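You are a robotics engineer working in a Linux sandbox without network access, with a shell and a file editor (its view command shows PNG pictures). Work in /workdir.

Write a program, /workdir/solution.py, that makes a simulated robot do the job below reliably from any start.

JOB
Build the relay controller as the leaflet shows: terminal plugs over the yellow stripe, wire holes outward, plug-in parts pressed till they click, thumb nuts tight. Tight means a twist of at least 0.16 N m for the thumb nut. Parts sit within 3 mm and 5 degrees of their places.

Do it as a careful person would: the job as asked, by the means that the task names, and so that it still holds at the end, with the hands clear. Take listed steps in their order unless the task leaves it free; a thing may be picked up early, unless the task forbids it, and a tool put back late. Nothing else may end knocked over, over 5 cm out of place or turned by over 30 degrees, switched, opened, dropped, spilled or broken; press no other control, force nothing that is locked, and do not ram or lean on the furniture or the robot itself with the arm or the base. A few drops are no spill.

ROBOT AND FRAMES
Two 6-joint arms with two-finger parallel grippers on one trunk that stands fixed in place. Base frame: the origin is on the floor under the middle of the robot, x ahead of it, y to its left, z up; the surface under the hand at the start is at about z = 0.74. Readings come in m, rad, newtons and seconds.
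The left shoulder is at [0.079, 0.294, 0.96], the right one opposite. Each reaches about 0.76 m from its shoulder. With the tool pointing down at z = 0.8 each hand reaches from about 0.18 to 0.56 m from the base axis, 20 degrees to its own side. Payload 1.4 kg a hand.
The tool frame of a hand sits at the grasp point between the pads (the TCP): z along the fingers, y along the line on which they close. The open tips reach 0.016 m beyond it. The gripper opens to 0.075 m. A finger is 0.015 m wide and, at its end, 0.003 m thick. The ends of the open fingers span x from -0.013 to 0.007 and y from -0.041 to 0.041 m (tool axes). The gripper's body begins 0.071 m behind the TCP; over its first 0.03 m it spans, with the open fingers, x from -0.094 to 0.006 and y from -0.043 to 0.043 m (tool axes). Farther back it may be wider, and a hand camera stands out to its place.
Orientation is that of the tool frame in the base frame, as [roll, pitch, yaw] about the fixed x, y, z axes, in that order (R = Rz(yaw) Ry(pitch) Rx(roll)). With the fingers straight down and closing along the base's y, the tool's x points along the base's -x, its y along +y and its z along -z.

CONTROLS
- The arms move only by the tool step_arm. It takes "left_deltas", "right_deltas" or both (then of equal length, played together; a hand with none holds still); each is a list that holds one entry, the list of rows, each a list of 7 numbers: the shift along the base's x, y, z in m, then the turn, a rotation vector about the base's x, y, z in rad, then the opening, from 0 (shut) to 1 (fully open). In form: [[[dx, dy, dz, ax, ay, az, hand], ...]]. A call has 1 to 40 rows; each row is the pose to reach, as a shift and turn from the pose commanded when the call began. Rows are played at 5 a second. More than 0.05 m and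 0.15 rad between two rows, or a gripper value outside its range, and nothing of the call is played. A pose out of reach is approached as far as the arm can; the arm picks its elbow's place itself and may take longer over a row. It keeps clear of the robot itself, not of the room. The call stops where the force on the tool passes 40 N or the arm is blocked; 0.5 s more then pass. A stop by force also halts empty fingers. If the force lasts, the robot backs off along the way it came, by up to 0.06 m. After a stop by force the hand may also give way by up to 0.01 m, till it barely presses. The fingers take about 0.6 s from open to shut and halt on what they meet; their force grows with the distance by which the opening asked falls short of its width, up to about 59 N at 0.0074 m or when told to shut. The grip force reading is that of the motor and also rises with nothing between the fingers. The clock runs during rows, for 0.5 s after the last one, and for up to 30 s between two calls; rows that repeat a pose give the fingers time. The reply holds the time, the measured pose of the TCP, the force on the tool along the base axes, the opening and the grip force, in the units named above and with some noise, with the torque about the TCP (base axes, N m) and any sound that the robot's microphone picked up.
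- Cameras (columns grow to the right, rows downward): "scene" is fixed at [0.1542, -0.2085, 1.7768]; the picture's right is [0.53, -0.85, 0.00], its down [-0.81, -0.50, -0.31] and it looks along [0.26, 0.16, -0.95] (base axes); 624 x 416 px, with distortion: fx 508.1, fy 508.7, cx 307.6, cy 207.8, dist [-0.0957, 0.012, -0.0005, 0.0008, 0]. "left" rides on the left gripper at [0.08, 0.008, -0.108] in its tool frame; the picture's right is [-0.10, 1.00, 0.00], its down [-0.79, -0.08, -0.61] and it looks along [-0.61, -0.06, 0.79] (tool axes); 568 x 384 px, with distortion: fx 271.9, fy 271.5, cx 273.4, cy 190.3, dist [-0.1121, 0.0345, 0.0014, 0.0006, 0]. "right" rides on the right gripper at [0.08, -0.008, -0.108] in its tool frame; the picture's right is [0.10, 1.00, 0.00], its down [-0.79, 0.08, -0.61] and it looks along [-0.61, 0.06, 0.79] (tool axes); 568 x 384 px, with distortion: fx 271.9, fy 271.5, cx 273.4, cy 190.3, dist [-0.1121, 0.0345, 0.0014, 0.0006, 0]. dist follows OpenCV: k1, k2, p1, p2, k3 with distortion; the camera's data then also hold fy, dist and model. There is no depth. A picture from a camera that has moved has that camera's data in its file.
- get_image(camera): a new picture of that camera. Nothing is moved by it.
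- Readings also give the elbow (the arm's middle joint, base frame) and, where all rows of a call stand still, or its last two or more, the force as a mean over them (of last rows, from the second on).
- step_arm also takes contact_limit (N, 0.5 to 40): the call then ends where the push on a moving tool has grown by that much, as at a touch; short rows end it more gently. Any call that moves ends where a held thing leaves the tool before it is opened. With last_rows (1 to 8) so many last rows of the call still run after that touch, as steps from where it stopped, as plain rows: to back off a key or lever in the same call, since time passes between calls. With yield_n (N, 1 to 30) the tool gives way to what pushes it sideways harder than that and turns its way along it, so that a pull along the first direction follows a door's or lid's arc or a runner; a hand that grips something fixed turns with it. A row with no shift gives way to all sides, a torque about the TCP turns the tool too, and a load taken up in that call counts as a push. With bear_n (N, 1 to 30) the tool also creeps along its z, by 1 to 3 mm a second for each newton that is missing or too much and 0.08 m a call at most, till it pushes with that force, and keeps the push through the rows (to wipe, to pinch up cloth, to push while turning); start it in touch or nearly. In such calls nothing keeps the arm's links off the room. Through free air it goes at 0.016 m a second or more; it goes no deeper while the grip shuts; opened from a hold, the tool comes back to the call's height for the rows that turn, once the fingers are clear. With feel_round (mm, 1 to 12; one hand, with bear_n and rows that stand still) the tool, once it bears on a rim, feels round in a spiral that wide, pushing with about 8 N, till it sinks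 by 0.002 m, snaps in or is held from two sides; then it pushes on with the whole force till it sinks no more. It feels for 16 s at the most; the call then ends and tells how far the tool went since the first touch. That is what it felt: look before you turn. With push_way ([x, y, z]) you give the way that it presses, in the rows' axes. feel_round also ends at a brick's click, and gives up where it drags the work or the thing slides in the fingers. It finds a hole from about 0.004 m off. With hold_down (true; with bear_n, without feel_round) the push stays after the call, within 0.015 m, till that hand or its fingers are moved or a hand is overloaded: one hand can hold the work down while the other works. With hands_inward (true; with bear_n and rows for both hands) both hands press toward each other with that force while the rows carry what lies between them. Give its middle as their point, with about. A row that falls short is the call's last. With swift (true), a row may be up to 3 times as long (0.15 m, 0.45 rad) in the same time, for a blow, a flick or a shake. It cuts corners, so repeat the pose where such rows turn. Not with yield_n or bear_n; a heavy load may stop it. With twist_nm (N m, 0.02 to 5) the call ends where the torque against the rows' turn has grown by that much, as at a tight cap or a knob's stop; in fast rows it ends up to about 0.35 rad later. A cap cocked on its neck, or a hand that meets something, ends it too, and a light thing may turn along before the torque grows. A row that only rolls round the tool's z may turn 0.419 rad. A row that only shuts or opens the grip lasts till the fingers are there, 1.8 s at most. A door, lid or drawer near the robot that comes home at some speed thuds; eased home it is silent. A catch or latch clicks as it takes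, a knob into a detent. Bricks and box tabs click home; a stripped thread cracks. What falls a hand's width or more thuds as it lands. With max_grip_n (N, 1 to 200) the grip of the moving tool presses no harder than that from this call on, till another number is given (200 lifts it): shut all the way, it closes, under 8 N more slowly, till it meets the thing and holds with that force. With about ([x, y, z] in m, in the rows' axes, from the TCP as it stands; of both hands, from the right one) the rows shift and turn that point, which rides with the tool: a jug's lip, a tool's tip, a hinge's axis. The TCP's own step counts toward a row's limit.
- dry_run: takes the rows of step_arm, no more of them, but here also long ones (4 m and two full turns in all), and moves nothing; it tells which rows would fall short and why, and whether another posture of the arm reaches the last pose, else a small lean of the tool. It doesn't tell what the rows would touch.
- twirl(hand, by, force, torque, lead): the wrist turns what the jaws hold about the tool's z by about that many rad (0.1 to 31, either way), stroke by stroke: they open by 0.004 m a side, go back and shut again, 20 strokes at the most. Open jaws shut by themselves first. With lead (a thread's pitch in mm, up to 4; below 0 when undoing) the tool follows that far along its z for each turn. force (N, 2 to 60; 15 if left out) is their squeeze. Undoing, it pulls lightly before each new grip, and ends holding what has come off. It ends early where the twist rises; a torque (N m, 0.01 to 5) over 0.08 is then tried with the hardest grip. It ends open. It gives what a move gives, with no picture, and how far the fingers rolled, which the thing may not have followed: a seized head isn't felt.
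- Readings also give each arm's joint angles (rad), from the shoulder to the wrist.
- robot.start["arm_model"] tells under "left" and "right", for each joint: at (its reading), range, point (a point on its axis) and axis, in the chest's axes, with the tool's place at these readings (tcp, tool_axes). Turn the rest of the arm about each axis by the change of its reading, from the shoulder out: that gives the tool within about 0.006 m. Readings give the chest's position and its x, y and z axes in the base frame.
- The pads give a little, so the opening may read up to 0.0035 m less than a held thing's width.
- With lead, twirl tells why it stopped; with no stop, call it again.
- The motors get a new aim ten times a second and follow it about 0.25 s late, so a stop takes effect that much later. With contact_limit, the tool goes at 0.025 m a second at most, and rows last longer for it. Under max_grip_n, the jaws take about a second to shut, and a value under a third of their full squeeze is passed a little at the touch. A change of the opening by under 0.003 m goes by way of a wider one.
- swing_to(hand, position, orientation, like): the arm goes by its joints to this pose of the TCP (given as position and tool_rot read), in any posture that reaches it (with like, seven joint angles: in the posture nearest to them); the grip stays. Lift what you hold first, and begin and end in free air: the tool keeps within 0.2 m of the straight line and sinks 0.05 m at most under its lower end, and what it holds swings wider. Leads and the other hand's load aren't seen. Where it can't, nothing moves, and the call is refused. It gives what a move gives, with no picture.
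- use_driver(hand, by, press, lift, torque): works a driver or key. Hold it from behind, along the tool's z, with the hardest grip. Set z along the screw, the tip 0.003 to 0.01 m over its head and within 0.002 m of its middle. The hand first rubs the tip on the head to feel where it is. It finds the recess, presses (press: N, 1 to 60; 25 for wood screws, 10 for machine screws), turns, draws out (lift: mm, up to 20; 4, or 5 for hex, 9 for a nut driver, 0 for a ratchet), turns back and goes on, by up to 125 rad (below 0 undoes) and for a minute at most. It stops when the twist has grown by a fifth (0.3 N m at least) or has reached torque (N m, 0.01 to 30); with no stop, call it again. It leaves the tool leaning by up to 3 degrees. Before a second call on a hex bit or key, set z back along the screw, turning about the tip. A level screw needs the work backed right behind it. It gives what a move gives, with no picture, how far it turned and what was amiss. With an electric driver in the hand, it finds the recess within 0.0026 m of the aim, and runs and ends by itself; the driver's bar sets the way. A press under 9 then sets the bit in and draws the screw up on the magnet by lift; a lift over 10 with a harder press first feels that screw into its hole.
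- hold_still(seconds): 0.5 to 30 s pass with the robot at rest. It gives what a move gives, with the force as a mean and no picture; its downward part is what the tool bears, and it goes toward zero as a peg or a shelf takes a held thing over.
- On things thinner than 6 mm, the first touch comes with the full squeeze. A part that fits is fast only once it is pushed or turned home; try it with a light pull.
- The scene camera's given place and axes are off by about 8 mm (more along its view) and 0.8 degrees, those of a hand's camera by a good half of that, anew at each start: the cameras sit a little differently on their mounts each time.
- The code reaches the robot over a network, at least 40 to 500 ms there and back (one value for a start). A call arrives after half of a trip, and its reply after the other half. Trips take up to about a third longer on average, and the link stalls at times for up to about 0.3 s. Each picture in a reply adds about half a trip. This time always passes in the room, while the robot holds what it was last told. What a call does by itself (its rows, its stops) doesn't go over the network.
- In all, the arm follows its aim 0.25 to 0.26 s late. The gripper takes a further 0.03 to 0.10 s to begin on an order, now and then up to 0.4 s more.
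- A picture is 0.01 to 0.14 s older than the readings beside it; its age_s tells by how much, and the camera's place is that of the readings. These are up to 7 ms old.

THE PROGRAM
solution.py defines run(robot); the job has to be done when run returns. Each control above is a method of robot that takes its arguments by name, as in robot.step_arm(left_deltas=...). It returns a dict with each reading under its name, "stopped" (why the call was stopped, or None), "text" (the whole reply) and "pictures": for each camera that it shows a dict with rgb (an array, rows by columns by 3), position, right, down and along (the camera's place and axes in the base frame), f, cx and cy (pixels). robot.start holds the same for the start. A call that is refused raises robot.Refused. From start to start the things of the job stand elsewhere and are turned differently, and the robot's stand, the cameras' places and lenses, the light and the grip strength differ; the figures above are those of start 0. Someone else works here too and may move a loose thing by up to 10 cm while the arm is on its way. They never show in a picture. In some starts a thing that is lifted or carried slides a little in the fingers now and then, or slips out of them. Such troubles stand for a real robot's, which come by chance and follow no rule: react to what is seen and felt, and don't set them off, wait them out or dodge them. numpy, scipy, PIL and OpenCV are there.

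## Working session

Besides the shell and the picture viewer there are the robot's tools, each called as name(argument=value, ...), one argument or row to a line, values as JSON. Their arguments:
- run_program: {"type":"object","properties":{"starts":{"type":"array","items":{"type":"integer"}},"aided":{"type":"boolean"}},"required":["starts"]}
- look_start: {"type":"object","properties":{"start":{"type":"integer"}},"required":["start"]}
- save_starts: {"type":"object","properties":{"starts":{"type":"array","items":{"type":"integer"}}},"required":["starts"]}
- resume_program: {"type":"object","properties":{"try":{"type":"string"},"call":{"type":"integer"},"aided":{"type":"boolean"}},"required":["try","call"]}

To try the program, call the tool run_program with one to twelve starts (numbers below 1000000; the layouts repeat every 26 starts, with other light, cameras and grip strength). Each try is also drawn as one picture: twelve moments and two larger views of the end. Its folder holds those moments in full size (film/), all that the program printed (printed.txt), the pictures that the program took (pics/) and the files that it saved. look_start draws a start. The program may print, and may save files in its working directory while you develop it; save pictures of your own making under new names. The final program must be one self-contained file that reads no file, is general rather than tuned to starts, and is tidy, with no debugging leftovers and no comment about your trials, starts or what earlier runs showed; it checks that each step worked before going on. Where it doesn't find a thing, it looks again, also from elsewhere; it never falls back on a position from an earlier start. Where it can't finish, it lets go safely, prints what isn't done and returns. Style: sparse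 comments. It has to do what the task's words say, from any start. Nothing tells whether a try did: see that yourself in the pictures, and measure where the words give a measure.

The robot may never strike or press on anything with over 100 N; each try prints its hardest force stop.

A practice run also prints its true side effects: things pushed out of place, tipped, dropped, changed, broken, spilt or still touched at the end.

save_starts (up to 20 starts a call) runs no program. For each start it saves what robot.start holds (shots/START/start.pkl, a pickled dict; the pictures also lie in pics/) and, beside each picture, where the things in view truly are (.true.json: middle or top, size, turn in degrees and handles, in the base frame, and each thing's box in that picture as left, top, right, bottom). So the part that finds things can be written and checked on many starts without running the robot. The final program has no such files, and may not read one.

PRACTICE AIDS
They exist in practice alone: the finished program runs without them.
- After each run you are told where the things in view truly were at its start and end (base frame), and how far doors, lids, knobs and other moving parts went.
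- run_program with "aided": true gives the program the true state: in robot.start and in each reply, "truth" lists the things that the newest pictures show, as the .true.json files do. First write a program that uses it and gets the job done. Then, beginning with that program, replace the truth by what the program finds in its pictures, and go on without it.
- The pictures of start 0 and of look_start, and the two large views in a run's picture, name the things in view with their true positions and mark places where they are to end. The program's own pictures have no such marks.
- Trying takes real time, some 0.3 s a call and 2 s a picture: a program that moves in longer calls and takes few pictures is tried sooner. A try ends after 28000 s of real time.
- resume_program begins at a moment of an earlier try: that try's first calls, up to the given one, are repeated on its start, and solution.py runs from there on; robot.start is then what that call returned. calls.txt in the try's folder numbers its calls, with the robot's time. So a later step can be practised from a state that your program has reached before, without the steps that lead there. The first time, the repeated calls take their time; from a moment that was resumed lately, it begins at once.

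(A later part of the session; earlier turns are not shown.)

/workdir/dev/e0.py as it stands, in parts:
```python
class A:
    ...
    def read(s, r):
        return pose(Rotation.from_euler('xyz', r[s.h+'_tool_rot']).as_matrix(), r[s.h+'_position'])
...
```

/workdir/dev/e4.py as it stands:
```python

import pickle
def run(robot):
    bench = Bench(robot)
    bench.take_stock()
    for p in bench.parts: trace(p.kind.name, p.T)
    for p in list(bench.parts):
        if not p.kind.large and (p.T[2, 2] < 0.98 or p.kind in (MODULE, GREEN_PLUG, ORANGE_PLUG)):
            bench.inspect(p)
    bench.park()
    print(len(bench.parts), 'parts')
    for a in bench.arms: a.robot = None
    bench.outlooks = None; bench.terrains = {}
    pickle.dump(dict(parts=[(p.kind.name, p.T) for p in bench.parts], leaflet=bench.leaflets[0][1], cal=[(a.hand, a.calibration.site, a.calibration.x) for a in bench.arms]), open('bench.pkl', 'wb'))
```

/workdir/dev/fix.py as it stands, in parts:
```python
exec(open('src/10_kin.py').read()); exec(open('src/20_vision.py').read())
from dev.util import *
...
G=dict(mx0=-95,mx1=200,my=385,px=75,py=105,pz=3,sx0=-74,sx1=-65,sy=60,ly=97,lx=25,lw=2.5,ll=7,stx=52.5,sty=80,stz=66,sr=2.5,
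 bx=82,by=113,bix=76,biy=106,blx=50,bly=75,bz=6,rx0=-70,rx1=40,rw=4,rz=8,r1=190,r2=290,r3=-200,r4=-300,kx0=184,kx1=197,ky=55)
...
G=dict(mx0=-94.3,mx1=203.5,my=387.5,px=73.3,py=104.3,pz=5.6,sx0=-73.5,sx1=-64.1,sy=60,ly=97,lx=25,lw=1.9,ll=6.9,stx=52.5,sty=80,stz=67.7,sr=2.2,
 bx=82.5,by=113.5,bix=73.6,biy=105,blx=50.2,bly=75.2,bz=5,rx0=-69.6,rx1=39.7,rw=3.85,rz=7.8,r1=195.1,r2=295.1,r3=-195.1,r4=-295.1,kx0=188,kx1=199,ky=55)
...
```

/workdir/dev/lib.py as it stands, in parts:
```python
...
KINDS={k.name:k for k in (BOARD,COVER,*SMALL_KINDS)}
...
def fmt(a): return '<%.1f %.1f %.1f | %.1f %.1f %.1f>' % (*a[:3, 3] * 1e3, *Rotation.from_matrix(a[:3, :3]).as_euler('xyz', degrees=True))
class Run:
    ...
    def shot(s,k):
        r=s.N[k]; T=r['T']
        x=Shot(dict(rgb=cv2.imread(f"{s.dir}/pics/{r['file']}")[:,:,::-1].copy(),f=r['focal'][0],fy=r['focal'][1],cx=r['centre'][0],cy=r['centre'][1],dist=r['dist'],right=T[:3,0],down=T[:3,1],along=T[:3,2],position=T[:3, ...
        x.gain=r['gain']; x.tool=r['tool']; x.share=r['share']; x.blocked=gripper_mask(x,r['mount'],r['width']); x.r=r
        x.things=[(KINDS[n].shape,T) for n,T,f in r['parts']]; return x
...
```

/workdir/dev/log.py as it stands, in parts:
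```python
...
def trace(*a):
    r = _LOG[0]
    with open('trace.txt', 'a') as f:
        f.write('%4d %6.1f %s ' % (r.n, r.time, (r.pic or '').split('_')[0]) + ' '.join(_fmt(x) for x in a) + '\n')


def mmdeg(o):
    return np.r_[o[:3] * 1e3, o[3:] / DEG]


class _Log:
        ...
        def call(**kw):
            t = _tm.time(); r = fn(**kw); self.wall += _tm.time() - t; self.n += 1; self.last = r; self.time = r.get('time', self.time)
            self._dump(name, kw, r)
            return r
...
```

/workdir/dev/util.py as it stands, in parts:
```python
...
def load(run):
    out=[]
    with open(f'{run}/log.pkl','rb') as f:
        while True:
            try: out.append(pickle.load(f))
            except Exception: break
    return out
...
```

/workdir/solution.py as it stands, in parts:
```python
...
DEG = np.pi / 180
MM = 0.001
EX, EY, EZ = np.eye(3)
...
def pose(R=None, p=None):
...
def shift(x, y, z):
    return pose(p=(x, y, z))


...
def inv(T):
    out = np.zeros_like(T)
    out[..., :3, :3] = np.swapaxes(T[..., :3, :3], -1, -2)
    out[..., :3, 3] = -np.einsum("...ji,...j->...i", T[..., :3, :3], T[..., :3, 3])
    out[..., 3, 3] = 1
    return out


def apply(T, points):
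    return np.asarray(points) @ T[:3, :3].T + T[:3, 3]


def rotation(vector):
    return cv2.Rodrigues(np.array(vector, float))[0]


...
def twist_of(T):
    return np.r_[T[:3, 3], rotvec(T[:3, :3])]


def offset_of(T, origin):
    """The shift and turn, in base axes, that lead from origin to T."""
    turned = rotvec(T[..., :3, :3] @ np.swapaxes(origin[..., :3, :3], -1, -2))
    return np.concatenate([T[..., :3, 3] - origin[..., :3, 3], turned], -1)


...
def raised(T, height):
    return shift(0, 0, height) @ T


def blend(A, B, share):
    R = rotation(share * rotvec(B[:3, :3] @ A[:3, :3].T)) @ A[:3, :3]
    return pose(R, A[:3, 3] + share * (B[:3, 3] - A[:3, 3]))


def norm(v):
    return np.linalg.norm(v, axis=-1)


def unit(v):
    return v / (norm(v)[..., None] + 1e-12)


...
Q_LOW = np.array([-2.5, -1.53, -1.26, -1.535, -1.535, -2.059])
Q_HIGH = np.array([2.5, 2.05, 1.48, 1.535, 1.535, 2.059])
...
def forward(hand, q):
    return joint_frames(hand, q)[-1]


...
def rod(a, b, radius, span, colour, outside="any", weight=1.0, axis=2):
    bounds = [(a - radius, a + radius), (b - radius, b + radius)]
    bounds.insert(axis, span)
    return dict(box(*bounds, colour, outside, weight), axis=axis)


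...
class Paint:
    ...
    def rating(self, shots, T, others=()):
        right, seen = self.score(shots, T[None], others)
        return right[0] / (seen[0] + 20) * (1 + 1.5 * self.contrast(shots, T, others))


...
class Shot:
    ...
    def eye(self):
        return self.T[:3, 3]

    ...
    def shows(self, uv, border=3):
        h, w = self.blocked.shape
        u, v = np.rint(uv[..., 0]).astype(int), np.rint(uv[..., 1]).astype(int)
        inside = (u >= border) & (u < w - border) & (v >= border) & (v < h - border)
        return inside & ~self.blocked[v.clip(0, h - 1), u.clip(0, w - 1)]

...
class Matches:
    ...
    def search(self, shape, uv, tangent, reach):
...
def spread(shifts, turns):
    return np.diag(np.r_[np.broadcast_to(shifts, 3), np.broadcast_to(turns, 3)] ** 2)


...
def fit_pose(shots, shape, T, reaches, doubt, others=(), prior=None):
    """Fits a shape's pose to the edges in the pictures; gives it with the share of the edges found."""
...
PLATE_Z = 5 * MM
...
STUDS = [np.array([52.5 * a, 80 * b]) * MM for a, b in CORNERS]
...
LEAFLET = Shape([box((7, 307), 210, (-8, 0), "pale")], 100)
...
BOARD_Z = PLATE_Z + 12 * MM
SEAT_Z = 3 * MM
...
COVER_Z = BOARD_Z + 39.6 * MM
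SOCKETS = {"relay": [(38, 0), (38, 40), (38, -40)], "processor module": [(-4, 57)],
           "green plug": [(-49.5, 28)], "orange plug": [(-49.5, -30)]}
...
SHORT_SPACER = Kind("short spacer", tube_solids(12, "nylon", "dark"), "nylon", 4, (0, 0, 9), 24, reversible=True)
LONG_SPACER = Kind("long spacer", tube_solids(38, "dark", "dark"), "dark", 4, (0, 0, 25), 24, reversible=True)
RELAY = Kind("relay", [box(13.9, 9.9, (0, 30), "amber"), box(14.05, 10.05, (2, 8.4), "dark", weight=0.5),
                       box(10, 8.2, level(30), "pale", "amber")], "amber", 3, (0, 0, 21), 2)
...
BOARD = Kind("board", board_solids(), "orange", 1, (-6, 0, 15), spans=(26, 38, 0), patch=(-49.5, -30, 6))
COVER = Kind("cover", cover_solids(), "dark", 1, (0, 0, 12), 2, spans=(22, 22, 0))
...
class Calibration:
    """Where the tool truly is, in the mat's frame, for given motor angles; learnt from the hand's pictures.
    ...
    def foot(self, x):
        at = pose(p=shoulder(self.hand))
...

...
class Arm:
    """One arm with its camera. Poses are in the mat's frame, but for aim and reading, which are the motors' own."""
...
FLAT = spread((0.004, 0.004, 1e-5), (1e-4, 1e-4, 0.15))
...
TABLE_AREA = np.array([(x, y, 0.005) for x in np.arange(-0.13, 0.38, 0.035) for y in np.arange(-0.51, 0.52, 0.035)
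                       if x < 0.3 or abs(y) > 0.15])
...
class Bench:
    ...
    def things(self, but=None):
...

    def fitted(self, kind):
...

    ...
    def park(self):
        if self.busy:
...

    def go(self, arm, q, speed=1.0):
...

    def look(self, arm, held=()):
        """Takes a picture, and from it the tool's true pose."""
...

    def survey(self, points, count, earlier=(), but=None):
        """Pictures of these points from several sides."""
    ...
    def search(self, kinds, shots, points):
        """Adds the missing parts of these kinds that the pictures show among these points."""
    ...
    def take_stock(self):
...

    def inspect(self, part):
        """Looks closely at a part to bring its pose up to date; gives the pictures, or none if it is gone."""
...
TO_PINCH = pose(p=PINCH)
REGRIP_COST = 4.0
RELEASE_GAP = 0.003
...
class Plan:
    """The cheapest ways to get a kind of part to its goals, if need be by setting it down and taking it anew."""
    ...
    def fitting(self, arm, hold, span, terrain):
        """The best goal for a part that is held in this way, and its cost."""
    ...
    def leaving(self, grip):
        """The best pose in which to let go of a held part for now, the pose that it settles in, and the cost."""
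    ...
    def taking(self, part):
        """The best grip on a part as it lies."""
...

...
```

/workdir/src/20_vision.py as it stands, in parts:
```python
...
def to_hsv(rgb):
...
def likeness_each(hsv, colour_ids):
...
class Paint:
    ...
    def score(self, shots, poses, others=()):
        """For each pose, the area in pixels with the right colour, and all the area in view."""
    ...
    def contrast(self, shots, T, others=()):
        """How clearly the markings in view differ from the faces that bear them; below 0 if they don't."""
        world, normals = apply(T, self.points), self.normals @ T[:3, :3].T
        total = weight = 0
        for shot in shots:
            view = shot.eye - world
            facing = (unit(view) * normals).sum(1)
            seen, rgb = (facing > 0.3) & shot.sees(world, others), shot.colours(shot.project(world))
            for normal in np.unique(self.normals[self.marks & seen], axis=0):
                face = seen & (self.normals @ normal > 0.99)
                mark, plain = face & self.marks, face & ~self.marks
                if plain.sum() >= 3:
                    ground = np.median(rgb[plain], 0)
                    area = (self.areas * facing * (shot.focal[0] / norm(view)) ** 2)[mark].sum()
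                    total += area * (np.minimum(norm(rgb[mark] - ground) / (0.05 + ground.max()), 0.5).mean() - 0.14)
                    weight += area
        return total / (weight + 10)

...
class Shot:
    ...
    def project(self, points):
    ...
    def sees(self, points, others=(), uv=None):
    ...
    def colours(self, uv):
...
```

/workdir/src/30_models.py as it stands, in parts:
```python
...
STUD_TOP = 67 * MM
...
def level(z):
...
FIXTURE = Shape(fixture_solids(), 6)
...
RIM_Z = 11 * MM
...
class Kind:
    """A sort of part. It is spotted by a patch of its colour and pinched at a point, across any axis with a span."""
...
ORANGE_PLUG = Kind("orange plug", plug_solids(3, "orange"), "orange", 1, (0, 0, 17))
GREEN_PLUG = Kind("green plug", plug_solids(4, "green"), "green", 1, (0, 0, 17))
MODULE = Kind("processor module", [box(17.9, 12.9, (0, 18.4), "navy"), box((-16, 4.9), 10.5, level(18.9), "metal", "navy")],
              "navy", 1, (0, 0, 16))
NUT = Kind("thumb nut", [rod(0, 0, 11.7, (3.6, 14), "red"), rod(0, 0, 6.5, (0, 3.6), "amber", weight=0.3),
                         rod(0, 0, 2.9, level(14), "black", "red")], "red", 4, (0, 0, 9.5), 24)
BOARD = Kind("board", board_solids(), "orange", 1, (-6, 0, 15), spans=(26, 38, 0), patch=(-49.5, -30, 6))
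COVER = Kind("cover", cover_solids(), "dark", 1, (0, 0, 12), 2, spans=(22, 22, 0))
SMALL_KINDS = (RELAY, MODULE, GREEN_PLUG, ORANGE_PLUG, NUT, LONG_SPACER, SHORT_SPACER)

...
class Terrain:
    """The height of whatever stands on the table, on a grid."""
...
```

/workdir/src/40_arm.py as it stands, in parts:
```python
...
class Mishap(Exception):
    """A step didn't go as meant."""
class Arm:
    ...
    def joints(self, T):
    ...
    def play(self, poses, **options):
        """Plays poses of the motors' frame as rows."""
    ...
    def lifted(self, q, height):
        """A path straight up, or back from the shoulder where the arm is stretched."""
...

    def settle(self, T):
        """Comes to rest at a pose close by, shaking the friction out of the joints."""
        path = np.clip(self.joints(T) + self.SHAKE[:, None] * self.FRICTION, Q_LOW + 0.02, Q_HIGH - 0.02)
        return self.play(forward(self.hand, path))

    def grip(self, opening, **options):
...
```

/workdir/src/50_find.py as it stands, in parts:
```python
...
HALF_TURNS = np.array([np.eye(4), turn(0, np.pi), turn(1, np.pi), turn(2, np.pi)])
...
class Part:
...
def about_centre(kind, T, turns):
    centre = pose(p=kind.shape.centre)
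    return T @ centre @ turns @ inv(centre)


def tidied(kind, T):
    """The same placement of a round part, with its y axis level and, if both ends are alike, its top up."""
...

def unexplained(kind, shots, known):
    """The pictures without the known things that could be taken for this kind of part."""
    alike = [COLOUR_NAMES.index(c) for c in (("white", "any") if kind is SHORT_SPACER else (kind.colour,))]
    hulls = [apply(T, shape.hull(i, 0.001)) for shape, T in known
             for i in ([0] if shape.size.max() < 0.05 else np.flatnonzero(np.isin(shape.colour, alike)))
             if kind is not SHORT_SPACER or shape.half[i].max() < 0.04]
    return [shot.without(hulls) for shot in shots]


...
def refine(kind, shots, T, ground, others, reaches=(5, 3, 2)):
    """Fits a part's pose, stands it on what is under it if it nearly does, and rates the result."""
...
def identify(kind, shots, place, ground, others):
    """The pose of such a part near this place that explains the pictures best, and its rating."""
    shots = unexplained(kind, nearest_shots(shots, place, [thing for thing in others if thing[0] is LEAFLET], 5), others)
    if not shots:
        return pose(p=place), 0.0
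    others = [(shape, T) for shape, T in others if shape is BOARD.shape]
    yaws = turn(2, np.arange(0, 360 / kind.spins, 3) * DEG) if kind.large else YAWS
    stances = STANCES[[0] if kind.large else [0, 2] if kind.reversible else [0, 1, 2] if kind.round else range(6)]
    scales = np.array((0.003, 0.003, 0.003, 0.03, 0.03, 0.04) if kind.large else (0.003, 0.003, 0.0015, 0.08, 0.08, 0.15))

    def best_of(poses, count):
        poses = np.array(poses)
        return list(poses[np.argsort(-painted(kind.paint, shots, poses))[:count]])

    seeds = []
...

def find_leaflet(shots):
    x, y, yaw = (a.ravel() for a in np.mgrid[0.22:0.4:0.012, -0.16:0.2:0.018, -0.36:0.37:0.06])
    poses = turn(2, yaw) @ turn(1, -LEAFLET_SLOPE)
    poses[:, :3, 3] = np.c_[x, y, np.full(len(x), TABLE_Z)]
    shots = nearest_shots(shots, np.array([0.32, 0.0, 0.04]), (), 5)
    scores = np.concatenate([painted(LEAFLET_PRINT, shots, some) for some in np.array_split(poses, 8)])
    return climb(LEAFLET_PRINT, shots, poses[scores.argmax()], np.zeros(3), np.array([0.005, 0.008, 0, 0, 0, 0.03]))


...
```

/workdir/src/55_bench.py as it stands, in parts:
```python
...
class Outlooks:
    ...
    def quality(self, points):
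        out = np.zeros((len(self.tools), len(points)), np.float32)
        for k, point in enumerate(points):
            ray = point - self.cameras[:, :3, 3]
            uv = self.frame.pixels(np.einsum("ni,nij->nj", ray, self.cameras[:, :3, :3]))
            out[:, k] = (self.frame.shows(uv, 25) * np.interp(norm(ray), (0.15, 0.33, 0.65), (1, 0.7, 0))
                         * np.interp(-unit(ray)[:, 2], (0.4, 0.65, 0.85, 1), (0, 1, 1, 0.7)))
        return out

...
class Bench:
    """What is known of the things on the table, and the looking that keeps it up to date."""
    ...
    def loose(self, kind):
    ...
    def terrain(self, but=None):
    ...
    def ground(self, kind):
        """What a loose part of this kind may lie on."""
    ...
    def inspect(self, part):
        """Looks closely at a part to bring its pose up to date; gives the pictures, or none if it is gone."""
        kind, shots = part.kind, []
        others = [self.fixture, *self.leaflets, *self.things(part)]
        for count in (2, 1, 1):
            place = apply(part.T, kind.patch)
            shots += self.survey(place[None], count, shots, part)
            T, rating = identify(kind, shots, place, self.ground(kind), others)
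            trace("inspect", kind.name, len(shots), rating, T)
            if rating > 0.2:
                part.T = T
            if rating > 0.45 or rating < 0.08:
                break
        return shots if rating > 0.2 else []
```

View /workdir/v/a.png

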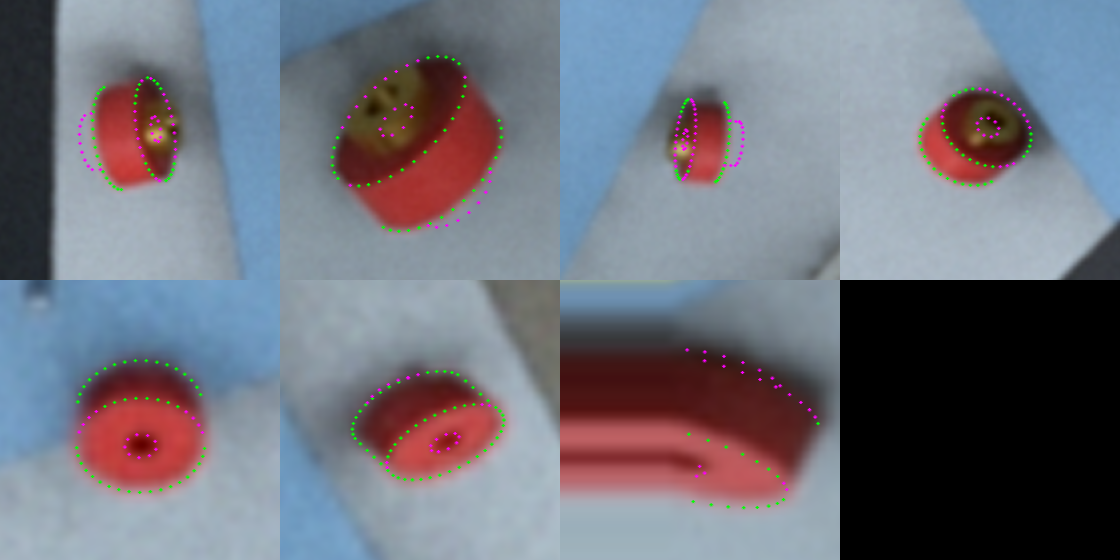

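```bash
cd /workdir && cat > ed.py <<'E'
def sub(path,*pairs):
    s=open(path).read()
    for a,b in zip(pairs[::2],pairs[1::2]):
        assert s.count(a)==1,(path,s.count(a),a)
        s=s.replace(a,b)
    open(path,'w').write(s)
E
python3 - <<'E'
from ed import sub
sub('src/30_models.py','''NUT = Kind("thumb nut", [rod(0, 0, 11.7, (3.6, 14), "red"), rod(0, 0, 6.5, (0, 3.6), "amber", weight=0.3),
                         rod(0, 0, 2.9, level(14), "black", "red")], "red", 4, (0, 0, 9.5), 24)''','''NUT = Kind("thumb nut", [rod(0, 0, 11.8, (4, 14), "red"), rod(0, 0, 6, (0, 4), "amber", weight=0.5),
                         rod(0, 0, 2.7, level(14), "red", "red")], "red", 4, (0, 0, 9.5), 24, patch=(0, 0, 9))''')
sub('src/50_find.py','''    centre = pose(p=kind.shape.centre)
    return T @ centre''','''    centre = pose(p=kind.patch)
    return T @ centre''',
'''def find_leaflet''','''def certainty(kind, shots, T):
    """How much better this pose fits than the part turned round or over."""
    twins = HALF_TURNS[1:1 if kind.reversible or kind.large else 3 if kind.spins > 1 else 4]
    rivals = [kind.paint.rating(shots, twin) for twin in about_centre(kind, T, twins)]
    return kind.paint.rating(shots, T) - max(rivals, default=0)


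def find_leaflet''')
sub('src/55_bench.py','''            trace("inspect", kind.name, len(shots), rating, T)''','''            trace("inspect", kind.name, len(shots), rating, certainty(kind, shots, T), T)''',
'''if rating > 0.45 or rating < 0.08:''','''if rating < 0.08 or (rating > 0.45 and certainty(kind, shots, T) > 0.12):''',
'''self.frame.shows(uv, 25)''','''self.frame.shows(uv, 18 if len(points) > 1 else 45)''')
E
cat src/*.py dev/e4.py dev/log.py > solution.py
cat > t9.py <<'E'
exec(open('dev/lib.py').read())
R=Run('007_start1'); g=Terrain([(FIXTURE,np.eye(4))])
for kind,ks,p in ((NUT,(74,77),[.222,.292,0]),(GREEN_PLUG,(64,67),[.096,.404,0]),(ORANGE_PLUG,(69,72),[.222,.174,0]),(MODULE,(59,62),[.185,.37,0.01])):
    S=[R.shot(k) for k in ks]; T,r=identify(kind,S,np.array(p),g,[]); print(kind.name,r,certainty(kind,S,T),fmt(T))
E
python3 -W ignore t9.py
```

```text
thumb nut 0.4375267519680801 0.03987229117626656 <230.9 293.2 3.8 | -180.0 -90.0 -167.9>
green plug 0.742744548557634 -0.15567692142580236 <98.2 394.1 -0.6 | -40.9 -90.0 -36.2>
orange plug 1.125790066836397 0.5232501837865389 <215.2 174.3 -0.6 | -30.8 90.0 0.0>
processor module 0.8020337672247864 0.39323836812751645 <185.6 370.2 0.0 | 0.0 0.0 40.1>
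```

```bash
cd /workdir && cat >> t9.py <<'E'
    for t in about_centre(kind,T,HALF_TURNS):
        a,b=kind.paint.score(S,t[None]); T2,r2=refine(kind,S,t,g,[]); print('   ',a/b,b,'%.2f'%kind.paint.contrast(S,t),'%.2f'%r2,fmt(T2))
E
python3 -W ignore t9.py
```

```text
thumb nut 0.4375267519680801 0.03987229117626656 <230.9 293.2 3.8 | -180.0 -90.0 -167.9>
    [0.63] [1476.32] 0.23 0.45 <230.9 293.2 3.8 | -180.0 -90.0 -167.9>
    [0.8] [1483.64] 0.00 0.56 <213.2 289.4 3.8 | -168.1 -90.0 0.0>
    [0.8] [1483.64] 0.00 0.54 <213.2 289.4 3.8 | -168.1 -90.0 0.0>
    [0.63] [1476.32] 0.23 0.45 <230.9 293.2 3.8 | -180.0 -90.0 -167.9>
green plug 0.742744548557634 -0.15567692142580236 <98.2 394.1 -0.6 | -40.9 -90.0 -36.2>
    [0.97] [3656.72] 0.00 0.74 <98.3 394.1 -0.6 | -41.7 -90.0 -35.5>
    [0.97] [3521.9] 0.11 0.81 <93.6 414.4 -0.6 | 133.8 -90.0 -31.0>
    [0.93] [3049.28] -0.07 0.49 <93.6 414.4 -0.6 | -133.3 90.0 149.5>
    [0.94] [3181.88] -0.12 0.50 <98.2 394.1 -0.6 | 40.8 90.0 143.6>
orange plug 1.125790066836397 0.5232501837865389 <215.2 174.3 -0.6 | -30.8 90.0 0.0>
    [0.98] [2058.14] 0.35 1.12 <215.2 174.3 -0.6 | -30.8 90.0 0.0>
    [0.92] [1910.86] -0.09 0.55 <233.1 184.9 -0.6 | 149.3 90.0 0.0>
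    [0.96] [2230.08] -0.07 0.69 <233.1 184.9 -0.6 | 30.8 -90.0 0.0>
    [0.97] [2369.73] 0.00 0.82 <215.2 174.2 -0.6 | -149.2 -90.0 0.0>
processor module 0.8020337672247864 0.39323836812751645 <185.6 370.2 0.0 | 0.0 0.0 40.1>
    [0.85] [3566.44] 0.25 0.80 <185.6 370.2 0.0 | 0.0 0.0 40.1>
    [0.48] [5697.] 0.00 0.33 <185.4 369.9 18.9 | 180.0 0.0 40.4>
    [0.48] [5697.] 0.00 0.33 <185.4 369.9 18.9 | -180.0 -0.0 -139.6>
    [0.62] [3691.83] 0.18 0.45 <185.5 370.1 0.0 | -0.0 0.0 -139.8>
```

```bash
cd /workdir && python3 - <<'E'
from ed import sub
sub('src/20_vision.py','''            seen, rgb = (facing > 0.3) & shot.sees(world, others), shot.colours(shot.project(world))
''','''            seen, rgb = (facing > 0.3) & shot.sees(world, others), shot.colours(shot.project(world))
            alike = 0.4 + 0.6 * likeness_each(to_hsv(rgb), self.colours)
''','''                    total += area * (np.minimum(norm(rgb[mark] - ground) / (0.05 + ground.max()), 0.5).mean() - 0.14)
''','''                    differs = np.minimum(norm(rgb[mark] - ground) / (0.05 + ground.max()), 0.5)
                    total += area * ((differs * alike[mark]).mean() - 0.11)
''')
sub('src/50_find.py','''    others = [(shape, T) for shape, T in others if shape is BOARD.shape]
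''','''    others = neighbours(others, place)
''','''def unexplained''','''def neighbours(things, place):
    return [(shape, T) for shape, T in things
            if shape is not LEAFLET and norm(apply(T, shape.centre) - place) < 0.035 + norm(shape.size) / 2]


def unexplained''','''def certainty(kind, shots, T):''','''def certainty(kind, shots, T, others):''',
'''rating(shots, twin) for twin in about''','''rating(shots, twin, others) for twin in about''','rating(shots, T) - max','rating(shots, T, others) - max')
sub('src/55_bench.py','certainty(kind, shots, T), T','certainty(kind, shots, T, others), T','certainty(kind, shots, T) >','certainty(kind, shots, T, others) >')
E
sed -i 's/,\[\])/,[(FIXTURE,np.eye(4))])/g; s/certainty(kind,S,T)/certainty(kind,S,T,[(FIXTURE,np.eye(4))])/' t9.py; python3 -W ignore t9.py | grep -v '^  '; cat src/*.py dev/e4.py dev/log.py > solution.py
cat > t10.py <<'E'
exec(open('dev/lib.py').read())
import pickle,time,sys
def mock(d):
    D=pickle.load(open(d+'/bench.pkl','rb')); b=Bench.__new__(Bench); b.parts=[Part(KINDS[n],T) for n,T in D['parts']]; b.terrains={}; b.fixture=(FIXTURE,np.eye(4)); b.floor=Terrain([b.fixture]); b.fixed=Terrain([(LEAFLET,D['leaflet'])],b.floor); b.arms=[]
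    for h,site,x in D['cal']:
        a=Arm.__new__(Arm); a.hand=h; a.calibration=Calibration(h,site); a.calibration.x=x; b.arms.append(a)
    return b
def goals(kind):
    if kind.name in SOCKETS: return [shift(x*MM,y*MM,BOARD_Z+SEAT_Z) for x,y in SOCKETS[kind.name]]
    z={SHORT_SPACER:PLATE_Z,BOARD:BOARD_Z,LONG_SPACER:BOARD_Z+.0016,COVER:COVER_Z,NUT:COVER_Z+.003}[kind]
    return [shift(0,0,z)] if kind.large else [shift(*s,z) for s in STUDS]
tl=lambda T:np.arccos(-T[2,2].clip(-1,1))/DEG*np.sign(-T[2,0]+1e-9)
for d in sorted(glob.glob(f'runs/{sys.argv[1]}')):
    b=mock(d); t0=time.time(); out=d[-7:]+' %d: '%len(b.parts)
    for kind in (SHORT_SPACER,BOARD,RELAY,ORANGE_PLUG,GREEN_PLUG,MODULE,LONG_SPACER,COVER,NUT):
        Gs=goals(kind)
        for it in range(12):
            if not b.loose(kind): break
            plan=Plan(b,kind,Gs); g=min((plan.taking(p) for p in b.loose(kind)),key=lambda g:g.cost); p=g.part
            if not np.isfinite(g.cost): out+=f'\n   NOGRIP {kind.name} {fmt(p.T)}\n'; b.parts.remove(p); continue
            b.parts.remove(p); goal,c=plan.fitting(g.arm,g.hold,g.span,b.terrain()); s='%s%s%.0f(%d>'%(kind.name[0].upper(),g.arm.hand[0],g.cost,tl(p.T@g.hold))
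            T,rest,c2=plan.leaving(g) if c>REGRIP_COST else (0,0,np.inf)
            if goal is not None and c<=c2: p.T=goal; p.fitted=True; Gs=[G for G in Gs if norm(G[:2,3]-goal[:2,3])>.01]; s+='%d) '%tl(goal@g.hold)
            elif T is None: out+='NOLEAVE '; continue
            else: p.T=tidied(kind,rest); s+='%d@%d,%d) '%(tl(T@g.hold),*rest[:2,3]*1e3)
            if g.cost>2.5: out+=s
            b.parts.append(p)
    print(out,'%.1fs'%(time.time()-t0))
E
python3 -W ignore t10.py '007*'
```

```text
thumb nut 0.548363038705174 0.1325576284101213 <213.3 289.4 3.8 | -168.0 -90.0 0.0>
green plug 0.8247711228296628 0.021233785230841296 <98.3 394.1 -0.6 | -38.3 -90.0 -38.8>
orange plug 0.9989647007243018 0.34887400361484067 <215.2 174.3 -0.6 | -30.7 90.0 0.0>
processor module 0.8341544559745958 0.48128500614907255 <185.6 370.2 0.0 | 0.0 0.0 40.1>
_start1 20: Ol14(24>25@-22,258) Ol9(-35>50@-22,-151) Gl8(-39>44@-22,248) Tr8(30>30@113,-120) Tl9(45>-39@113,120)  9.1s
_start8 20: Sr8(40>39) Rr4(40>39) Rl11(24>25@-22,263) Rl6(-35>54) Ol12(5>4@-11,149) Or8(45>-40@-22,-327) Gl4(0>0@-22,248) Pl5(18>29@113,128) Lr4(39>39) Ll6(45>-44)  12.0s
```

```bash
cd /workdir && python3 - <<'E'
from ed import sub
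sub('src/40_arm.py','''    def settle(self, T):
        """Comes to rest at a pose close by, shaking the friction out of the joints."""
        path = np.clip(self.joints(T) + self.SHAKE[:, None] * self.FRICTION, Q_LOW + 0.02, Q_HIGH - 0.02)
        return self.play(forward(self.hand, path))
''','''    def settle(self, T, pace=0.012, **options):
        """Goes straight to a pose close by and shakes the friction out of the joints."""
        start = self.tool
        way = offset_of(T, start)
        n = max(3, int(max(norm(way[:3]), 0.1 * norm(way[3:])) / pace) + 1)
        path = self.joints(np.array([blend(start, T, min(k / n, 1)) for k in range(1, n + 7)]))
        path[-len(self.SHAKE):] += self.SHAKE[:, None] * self.FRICTION
        return self.play(forward(self.hand, np.clip(path, Q_LOW + 0.02, Q_HIGH - 0.02)), **options)
''')
sub('src/30_models.py','''SMALL_KINDS = (''','''ORDER = (SHORT_SPACER, BOARD, RELAY, ORANGE_PLUG, GREEN_PLUG, MODULE, LONG_SPACER, COVER, NUT)
STACK_Z = {SHORT_SPACER: PLATE_Z, BOARD: BOARD_Z, LONG_SPACER: BOARD_Z + 1.6 * MM, COVER: COVER_Z, NUT: COVER_Z + 3 * MM}
SMALL_KINDS = (''')
E
cat > dev/e5.py <<'E'

def turned_doubt(R, shifts, turns):
    A = np.kron(np.eye(2), R)
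    return A @ spread(shifts, turns) @ A.T


class Job:
    def __init__(self, robot):
        self.bench = Bench(robot)

    def goals(self, kind):
        if kind.name in SOCKETS:
            board = self.bench.fitted(BOARD)[0].T
            goals = [board @ shift(x * MM, y * MM, SEAT_Z) for x, y in SOCKETS[kind.name]]
        else:
            goals = [shift(x, y, STACK_Z[kind]) for x, y in ([(0, 0)] if kind.large else STUDS)]
        return [T for T in goals if all(norm(T[:2, 3] - part.T[:2, 3]) > 0.01 for part in self.bench.fitted(kind))]

    def track(self, arm, part):
        shot = self.bench.look(arm)
        others = neighbours([self.bench.fixture, *self.bench.things(part)], part.centre)
        T, share = fit_pose([shot], part.kind.shape, part.T, (6, 3, 2), FLAT, others)
        rating = share * part.kind.paint.rating([shot], T, others)
        trace('track', shot.share, 'rating', rating, 'moved', mmdeg(offset_of(T, part.T)), 'trim', mmdeg(twist_of(arm.trim)))
        if rating < 0.15:
            raise Mishap('gone')
        part.T = T

    def pick(self, grip):
        bench, arm, part = self.bench, grip.arm, grip.part
        tool = part.T @ grip.hold
        top = apply(part.T, part.kind.shape.corners)[:, 2].max()
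        arm.opening = grip.span + 2 * grip.gap
        bench.go(arm, arm.lifted(arm.calibration.joints(tool), top - tool[2, 3] + 0.035)[-1])
        self.track(arm, part)
        for _ in range(3):
            arm.settle(part.T @ grip.hold)
            trace('settled', mmdeg(offset_of(arm.tool, part.T @ grip.hold)))
            self.track(arm, part)
            miss = twist_of(inv(part.T @ grip.hold @ TO_PINCH) @ arm.tool @ TO_PINCH)
            trace('miss', mmdeg(miss))
            if (abs(miss[:3]) < (0.002, 0.003, 0.002)).all():
                break
        arm.grip(0, max_grip_n=40)
        trace('gripped', arm.width * 1e3, grip.span * 1e3, arm.stopped)
        if abs(arm.width - grip.span + 0.001) > 0.004:
            raise Mishap('width')
        bench.parts.remove(part)
        held = inv(arm.tool) @ part.T
        if not part.kind.round or grip.axis == 2:
            way = held[:3, grip.axis] * np.sign(held[1, grip.axis])
        else:
            way = unit(EY - held[:3, 2] * held[1, 2])
        pinch = apply(held, part.kind.pinch if grip.axis < 2 else part.kind.shape.centre)
        held = pose(p=pinch * (1, 0, 1)) @ pose(rotation(np.cross(way, EY))) @ pose(p=-pinch) @ held
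        grip.hold = inv(held)
        self.sense(grip, True)
        arm.load = apply(inv(grip.hold), part.kind.paint.points)

    def sense(self, grip, grounded=False):
        arm, kind = grip.arm, grip.part.kind
        shot = self.bench.look(arm, [(kind.shape, arm.tool @ inv(grip.hold))])
        across = arm.tool[:3, 1]
        R = np.column_stack([unit(np.cross(across, EZ)), across, unit(np.cross(np.cross(across, EZ), across))])
        doubt = turned_doubt(R, (0.002, 0.001, 0.0001) if grounded else (0.0001, 0.0005, 0.001), (0.004, 0.02, 0.01))
        T0 = arm.tool @ inv(grip.hold)
        T, share = fit_pose([shot], kind.shape, T0, (6, 3, 2), doubt)
        rating = share * kind.paint.rating([shot], T)
        grip.hold = inv(T) @ arm.tool
        trace('sense', shot.share, 'rating', rating, 'moved', mmdeg(offset_of(inv(arm.tool) @ T, inv(arm.tool) @ T0)), 'trim', mmdeg(twist_of(arm.trim)), T)
        grip.part.T = T
        return shot

    def release(self, grip, T):
        arm = grip.arm
        arm.grip(grip.span + 2 * RELEASE_GAP)
        arm.load = np.zeros((0, 3))
        grip.part.T = T
        self.bench.parts.append(grip.part)

    def set_down(self, grip, T, rest):
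        arm = grip.arm
        self.bench.go(arm, arm.lifted(arm.calibration.joints(T @ grip.hold), 0.025)[-1])
        self.sense(grip)
        arm.settle(T @ grip.hold)
        self.release(grip, rest)

    def fit(self, grip, goal):
        arm, kind = grip.arm, grip.part.kind
        mouth = BOARD_Z + RIM_Z if kind.name in SOCKETS else STUD_TOP
        entry = raised(goal, mouth - goal[2, 3])
        self.bench.go(arm, arm.calibration.joints(raised(entry, 0.018) @ grip.hold))
        self.sense(grip)
        for _ in range(3):
            arm.settle(raised(entry, 0.004) @ grip.hold)
            trace('settled', mmdeg(offset_of(arm.tool @ inv(grip.hold), raised(entry, 0.004))))
            self.sense(grip)
            miss = offset_of(grip.part.T, entry)
            trace('miss', mmdeg(miss))
            if norm(miss[:2]) < 0.001:
                break
        down = (-(inv(arm.calibration.foot(arm.calibration.x)))[:3, 2]).tolist()
        arm.play(np.array([arm.aim] * 3), bear_n=20 if kind.name in SOCKETS else 8, feel_round=4, push_way=down)
        trace('felt', mmdeg(offset_of(arm.tool @ inv(grip.hold), entry)), arm.text.split('\n')[0][:300], arm.force)
        self.sense(grip)
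        if kind is NUT:
            for _ in range(3):
                arm.call('twirl', hand=arm.hand, by=12, force=20, torque=0.22, lead=0.8)
                trace('twirl', arm.text[:400], arm.tool)
                self.bench.look(arm)
            arm.aim, arm.adrift = arm.reading, True
        elif kind.name not in SOCKETS and grip.part.T[2, 3] < mouth - 0.002:
            arm.settle(goal @ grip.hold, 0.008)
            trace('lowered', mmdeg(offset_of(arm.tool @ inv(grip.hold), goal)), arm.stopped, arm.force)
            self.sense(grip)
        self.release(grip, goal)
        grip.part.fitted = True

    def install(self, kind):
        bench = self.bench
        plan = Plan(bench, kind, self.goals(kind))
        part = min(bench.loose(kind), key=lambda part: plan.taking(part).cost)
        if not bench.inspect(part):
            bench.parts.remove(part)
            near = TABLE_AREA[norm(TABLE_AREA - part.centre) < 0.13]
            bench.search([kind], bench.survey(near, 4), near)
            return
        grip = plan.taking(part)
        trace('====', kind.name, grip.arm.hand, grip.cost, part.T, part.T @ grip.hold)
        try:
            self.pick(grip)
        except Mishap as mishap:
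            trace('mishap', mishap)
            grip.arm.grip(grip.span + 2 * grip.gap)
            return
        goal, cost = plan.fitting(grip.arm, grip.hold, grip.span, bench.terrain())
        T, rest, detour = plan.leaving(grip) if cost > REGRIP_COST else (None, None, np.inf)
        trace('goal', goal, cost, T, detour)
        if cost <= detour:
            self.fit(grip, goal)
        else:
            self.set_down(grip, T, rest)


def run(robot):
    job = Job(robot)
    job.bench.take_stock()
    for kind in ORDER[:6]:
        for _ in range(kind.count + 4):
            if job.goals(kind) and job.bench.loose(kind):
                job.install(kind)
    job.bench.survey(np.array([[0, 0, 0.03]]), 3)
    job.bench.park()
E
cat src/*.py dev/e5.py dev/log.py > solution.py && python3 -c "import solution"
```

```text
(no output)
```

run_program(
  starts=[2,19],
)

```text
start 2: the program ran to its end; ended at 721 s after 401 calls; force stops 0; side effects: none; picture: runs/008_start2/film.png
truly, at the start (base frame, m): short spacer middle [0.479, -0.028, 0.754], turned 28.0 degrees; long spacer middle [0.523, 0.043, 0.767], turned 141.0 degrees; short spacer middle [0.447, 0.115, 0.754], turned 77.0 degrees; long spacer middle [0.49, -0.233, 0.767], turned -28.0 degrees; short spacer middle [0.532, 0.077, 0.754], turned -70.0 degrees; long spacer middle [0.415, -0.113, 0.767], turned -19.0 degrees; short spacer middle [0.603, -0.266, 0.746], turned 129.0 degrees; long spacer middle [0.474, -0.092, 0.767], turned 179.0 degrees; main board middle [0.341, 0.416, 0.763], turned 122.0 degrees; clear cover middle [0.353, -0.294, 0.764], turned 53.0 degrees; plug-in relay middle [0.454, 0.165, 0.763], turned -26.0 degrees; plug-in relay middle [0.576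, -0.039, 0.755], turned -14.0 degrees; plug-in relay middle [0.225, 0.232, 0.755], turned 149.0 degrees; green terminal plug middle [0.489, 0.366, 0.758], turned 57.0 degrees; orange terminal plug middle [0.53, -0.008, 0.758], turned 75.0 degrees; processor module middle [0.541, 0.212, 0.757], turned -109.0 degrees
truly, at the end (base frame, m): long spacer middle [0.523, 0.043, 0.767], turned 141.0 degrees; long spacer middle [0.49, -0.233, 0.767], turned -28.0 degrees; long spacer middle [0.415, -0.113, 0.767], turned -19.0 degrees; long spacer middle [0.474, -0.092, 0.767], turned 179.0 degrees; main board middle [0.348, 0.045, 0.778], turned -90.0 degrees; clear cover middle [0.353, -0.294, 0.763], turned 53.0 degrees; plug-in relay middle [0.386, 0.085, 0.785], turned -90.0 degrees; plug-in relay middle [0.386, 0.004, 0.786], turned 90.0 degrees; plug-in relay middle [0.386, 0.047, 0.783], turned 90.0 degrees; green terminal plug middle [0.299, 0.073, 0.781], turned -91.0 degrees; orange terminal plug middle [0.299, 0.014, 0.781], turned -91.0 degrees; processor module middle [0.345, 0.101, 0.78], turned -90.0 degrees; thumb nut middle [0.618, 0.293, 0.747], turned 151.0 degrees; thumb nut middle [0.278, -0.114, 0.755], turned 13.0 degrees; thumb nut middle [0.239, 0.126, 0.747], turned -69.0 degrees; thumb nut middle [0.567, -0.239, 0.751], turned 82.0 degrees
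wall 937 calls 890 cpu 45

start 19: the program ran to its end; ended at 839 s after 427 calls; force stops 1, the hardest at 43 N; side effects: rc low0 on the floor; picture: runs/008_start19/film.png
truly, at the start (base frame, m): short spacer middle [0.582, -0.144, 0.754], turned -69.0 degrees; long spacer middle [0.504, -0.287, 0.767], turned -57.0 degrees; short spacer middle [0.502, 0.001, 0.754], turned -101.0 degrees; long spacer middle [0.745, -0.296, 0.759], turned -106.0 degrees; short spacer middle [0.289, -0.319, 0.746], turned -178.0 degrees; long spacer middle [0.617, -0.354, 0.759], turned -90.0 degrees; short spacer middle [0.582, -0.195, 0.754], turned -42.0 degrees; long spacer middle [0.679, -0.398, 0.759], turned 140.0 degrees; main board middle [0.382, 0.19, 0.769], turned -90.0 degrees; clear cover middle [0.382, -0.3, 0.767], turned -90.0 degrees; plug-in relay middle [0.38, 0.074, 0.763], turned -84.0 degrees; plug-in relay middle [0.581, 0.082, 0.763], turned -8.0 degrees; plug-in relay middle [0.501, -0.146, 0.763], turned -66.0 degrees; green terminal plug middle [0.459, 0.332, 0.758], turned 110.0 degrees; orange terminal plug middle [0.624, 0.038, 0.75], turned -51.0 degrees; processor module middle [0.484, 0.133, 0.757], turned 89.0 degrees
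truly, at the end (base frame, m): long spacer middle [0.504, -0.287, 0.767], turned -57.0 degrees; long spacer middle [0.745, -0.296, 0.759], turned -106.0 degrees; long spacer middle [0.617, -0.354, 0.759], turned -90.0 degrees; short spacer middle [0.46, -0.221, 0.754], turned 169.0 degrees; long spacer middle [0.679, -0.398, 0.759], turned 140.0 degrees; main board middle [0.399, -0.055, 0.773], turned -90.0 degrees; clear cover middle [0.382, -0.3, 0.767], turned -90.0 degrees; plug-in relay middle [0.437, -0.055, 0.779], turned -90.0 degrees; plug-in relay middle [0.437, -0.015, 0.782], turned -90.0 degrees; plug-in relay middle [0.437, -0.095, 0.776], turned 89.0 degrees; green terminal plug middle [0.35, -0.029, 0.779], turned -89.0 degrees; processor module middle [0.395, 0.002, 0.778], turned -90.0 degrees; thumb nut middle [0.511, -0.201, 0.755], turned 162.0 degrees; thumb nut middle [0.495, 0.285, 0.755], turned -127.0 degrees; thumb nut middle [0.531, 0.095, 0.755], turned 82.0 degrees; thumb nut middle [0.625, -0.119, 0.747], turned 179.0 degrees
wall 891 calls 832 cpu 54
```

```bash
cd /workdir && sed -e 's/ trim \[[^]]*\]//' runs/008_start2/trace.txt | cut -c1-330 | head -62
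```

```text
  47   69.6 055 inspect short spacer 2 0.948 1.313 <99.9 69.9 0.0 | 0.0 -0.0 74.2>
  47   69.6 055 ==== short spacer left 0.156 <99.9 69.9 0.0 | 0.0 -0.0 74.2> <99.9 69.9 18.0 | 180.0 0.0 -165.8>
  52   76.8 061 track 0.788 rating 1.001 moved [-0.0 -0.0 0.0 -0.0 0.0 -0.0]
  53   79.5 061 settled [0.0 0.7 2.3 -0.0 -0.3 0.1]
  54   79.5 064 track 0.754 rating 0.793 moved [0.1 -0.1 0.0 -0.0 0.0 0.0]
  54   79.5 064 miss [0.0 0.8 -2.1 0.1 -0.2 -0.0]
  55   82.1 064 settled [-0.0 0.7 1.6 -0.0 -0.2 0.1]
  56   82.1 066 track 0.753 rating 0.795 moved [-0.0 0.0 0.0 -0.0 0.0 0.0]
  56   82.1 066 miss [-0.1 0.5 -1.7 0.1 -0.2 -0.1]
  57   83.8 066 gripped 11.200 12.800 None
  58   83.8 068 sense 0.754 rating 0.127 moved [0.2 0.1 -0.0 -0.0 0.1 0.0] <99.7 70.5 -0.0 | 0.1 0.1 74.2>
  58   83.8 068 goal <52.5 80.0 5.0 | 0.0 0.0 105.0> 0.095 None inf
  60   86.1 071 sense 0.822 rating 0.165 moved [0.0 -0.1 -0.2 -0.0 0.1 0.0] <49.5 77.2 82.4 | 0.8 -0.3 104.0>
  61   88.6 071 settled [1.7 0.1 1.1 0.0 -0.3 -0.1]
  62   88.6 073 sense 0.835 rating 0.136 moved [0.0 -0.0 0.0 0.0 0.1 0.0] <54.7 80.2 72.1 | -0.3 0.1 105.0>
  62   88.6 073 miss [2.2 0.2 5.1 -0.1 -0.3 -0.0]
  63   91.1 073 settled [-0.6 1.4 -1.2 0.2 0.2 0.1]
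  64   91.1 076 sense 0.831 rating 0.294 moved [0.0 0.0 -0.0 0.0 0.1 -0.0] <52.0 82.1 69.7 | 0.2 -0.2 105.3>
  64   91.1 076 miss [-0.5 2.1 2.7 0.2 0.3 0.3]
  65   93.6 076 settled [0.7 1.0 -0.6 0.1 0.0 0.4]
  66   93.6 078 sense 0.841 rating 0.238 moved [0.0 -0.0 0.0 0.0 0.1 -0.0] <53.2 80.7 70.4 | 0.0 -0.1 105.3>
  66   93.6 078 miss [0.7 0.7 3.4 0.1 0.0 0.3]
  67  114.9 078 felt [-1.3 -1.1 -63.2 -1.0 -1.5 0.2] time: 114.9 [-2.5 1.0 4.8]
  68  114.9 081 sense 0.807 rating 0.069 moved [-0.0 0.1 -0.0 0.0 -0.0 0.0] <52.4 80.3 4.4 | -1.3 1.4 105.5>
  69  117.4 081 lowered [-0.5 -0.5 -0.7 -0.2 0.2 0.2] None [-2.5 1.5 4.6]
  70  117.4 083 sense 0.797 rating 0.020 moved [0.0 0.1 0.1 0.0 0.1 -0.0] <52.1 79.7 4.2 | 0.3 0.2 105.3>
  77  129.6 092 inspect short spacer 2 1.029 1.432 <132.1 -72.8 0.0 | 0.0 -0.0 16.3>
  77  129.6 092 ==== short spacer right 0.220 <132.1 -72.8 0.0 | 0.0 -0.0 16.3> <132.1 -72.8 18.0 | -180.0 -0.0 -58.7>
  82  139.3 098 track 0.759 rating 1.025 moved [-0.0 -0.3 0.0 -0.0 -0.0 0.0]
  83  142.0 098 settled [-0.7 -0.7 3.3 0.1 -0.2 0.1]
  84  142.0 100 track 0.727 rating 1.018 moved [-0.0 -0.2 -0.0 0.0 -0.0 0.0]
  84  142.0 100 miss [0.3 1.4 -2.8 0.1 -0.0 -0.1]
  85  144.5 100 settled [-0.4 0.4 -0.4 0.0 -0.0 0.1]
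  86  144.5 102 track 0.729 rating 0.942 moved [0.0 0.0 0.0 -0.0 -0.0 -0.0]
  86  144.5 102 miss [-0.1 0.4 0.5 -0.0 -0.0 -0.1]
  87  146.2 102 gripped 11.800 12.800 None
  88  146.2 104 sense 0.760 rating 0.239 moved [-0.4 -0.1 -0.0 0.0 -0.0 -0.0] <132.4 -72.3 0.1 | 0.0 -0.1 16.4>
  88  146.2 104 goal <52.5 -80.0 5.0 | 0.0 0.0 15.0> 0.132 None inf
  90  148.2 107 sense 0.808 rating 0.058 moved [0.0 0.1 0.1 0.0 0.1 -0.0] <53.4 -82.5 80.3 | -0.4 0.8 15.1>
  91  150.7 107 settled [-1.6 -1.3 -1.9 -0.3 0.3 -0.1]
  92  150.7 109 sense 0.807 rating 0.054 moved [-0.0 0.0 -0.0 0.0 -0.0 -0.0] <50.3 -80.6 69.4 | -0.2 0.3 15.0>
  92  150.7 109 miss [-2.2 -0.6 2.4 -0.2 0.3 -0.0]
  93  153.2 109 settled [-1.3 -0.6 -1.1 -0.3 0.3 0.1]
  94  153.2 111 sense 0.806 rating 0.056 moved [0.0 -0.0 0.1 0.0 0.1 -0.0] <50.7 -80.0 69.9 | -0.3 0.3 15.2>
  94  153.2 111 miss [-1.8 -0.0 2.9 -0.3 0.2 0.2]
  95  155.7 111 settled [-1.5 0.5 -2.5 -0.2 0.2 0.2]
  96  155.7 113 sense 0.807 rating 0.054 moved [0.0 0.0 -0.0 0.0 0.1 -0.0] <51.0 -79.6 68.5 | -0.2 0.2 15.2>
  96  155.7 113 miss [-1.5 0.4 1.5 -0.3 0.2 0.2]
  97  168.4 113 felt [-0.0 0.8 -63.3 -0.0 -0.4 0.1] time: 168.4 [-0.2 0.6 5.3]
  98  168.4 116 sense 0.753 rating 0.076 moved [0.0 -0.0 -0.1 -0.0 0.1 0.0] <52.9 -79.4 4.2 | -0.2 -0.5 15.0>
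  99  171.0 116 lowered [0.9 0.3 -0.6 -0.0 -0.6 0.0] None [-0.5 0.1 4.7]
 100  171.0 118 sense 0.753 rating 0.084 moved [0.0 -0.0 0.1 -0.0 0.1 0.0] <53.0 -79.4 4.1 | -0.3 -0.6 15.1>
 107  182.4 126 inspect short spacer 2 0.921 1.274 <184.8 31.8 0.0 | -0.0 -0.0 102.5>
 107  182.4 126 ==== short spacer left 0.379 <184.8 31.8 0.0 | -0.0 -0.0 102.5> <184.8 31.8 18.0 | 180.0 0.0 -107.5>
 112  189.8 132 track 0.672 rating 0.961 moved [0.1 -0.2 -0.0 0.0 0.0 0.0]
 113  192.4 132 settled [-0.5 0.8 -2.8 0.2 0.3 -0.1]
 114  192.4 134 track 0.635 rating 0.972 moved [-0.0 -0.2 -0.0 0.0 -0.0 -0.0]
 114  192.4 134 miss [-0.9 1.1 2.7 -0.4 -0.1 0.1]
 115  195.1 134 settled [-1.9 1.5 -2.6 0.2 0.4 0.1]
 116  195.1 136 track 0.661 rating 0.913 moved [-0.0 0.2 -0.0 0.0 0.0 -0.0]
 116  195.1 136 miss [0.1 1.9 2.2 -0.3 -0.0 -0.0]
 117  197.6 136 settled [-0.3 0.0 -0.3 0.1 0.1 0.2]
```

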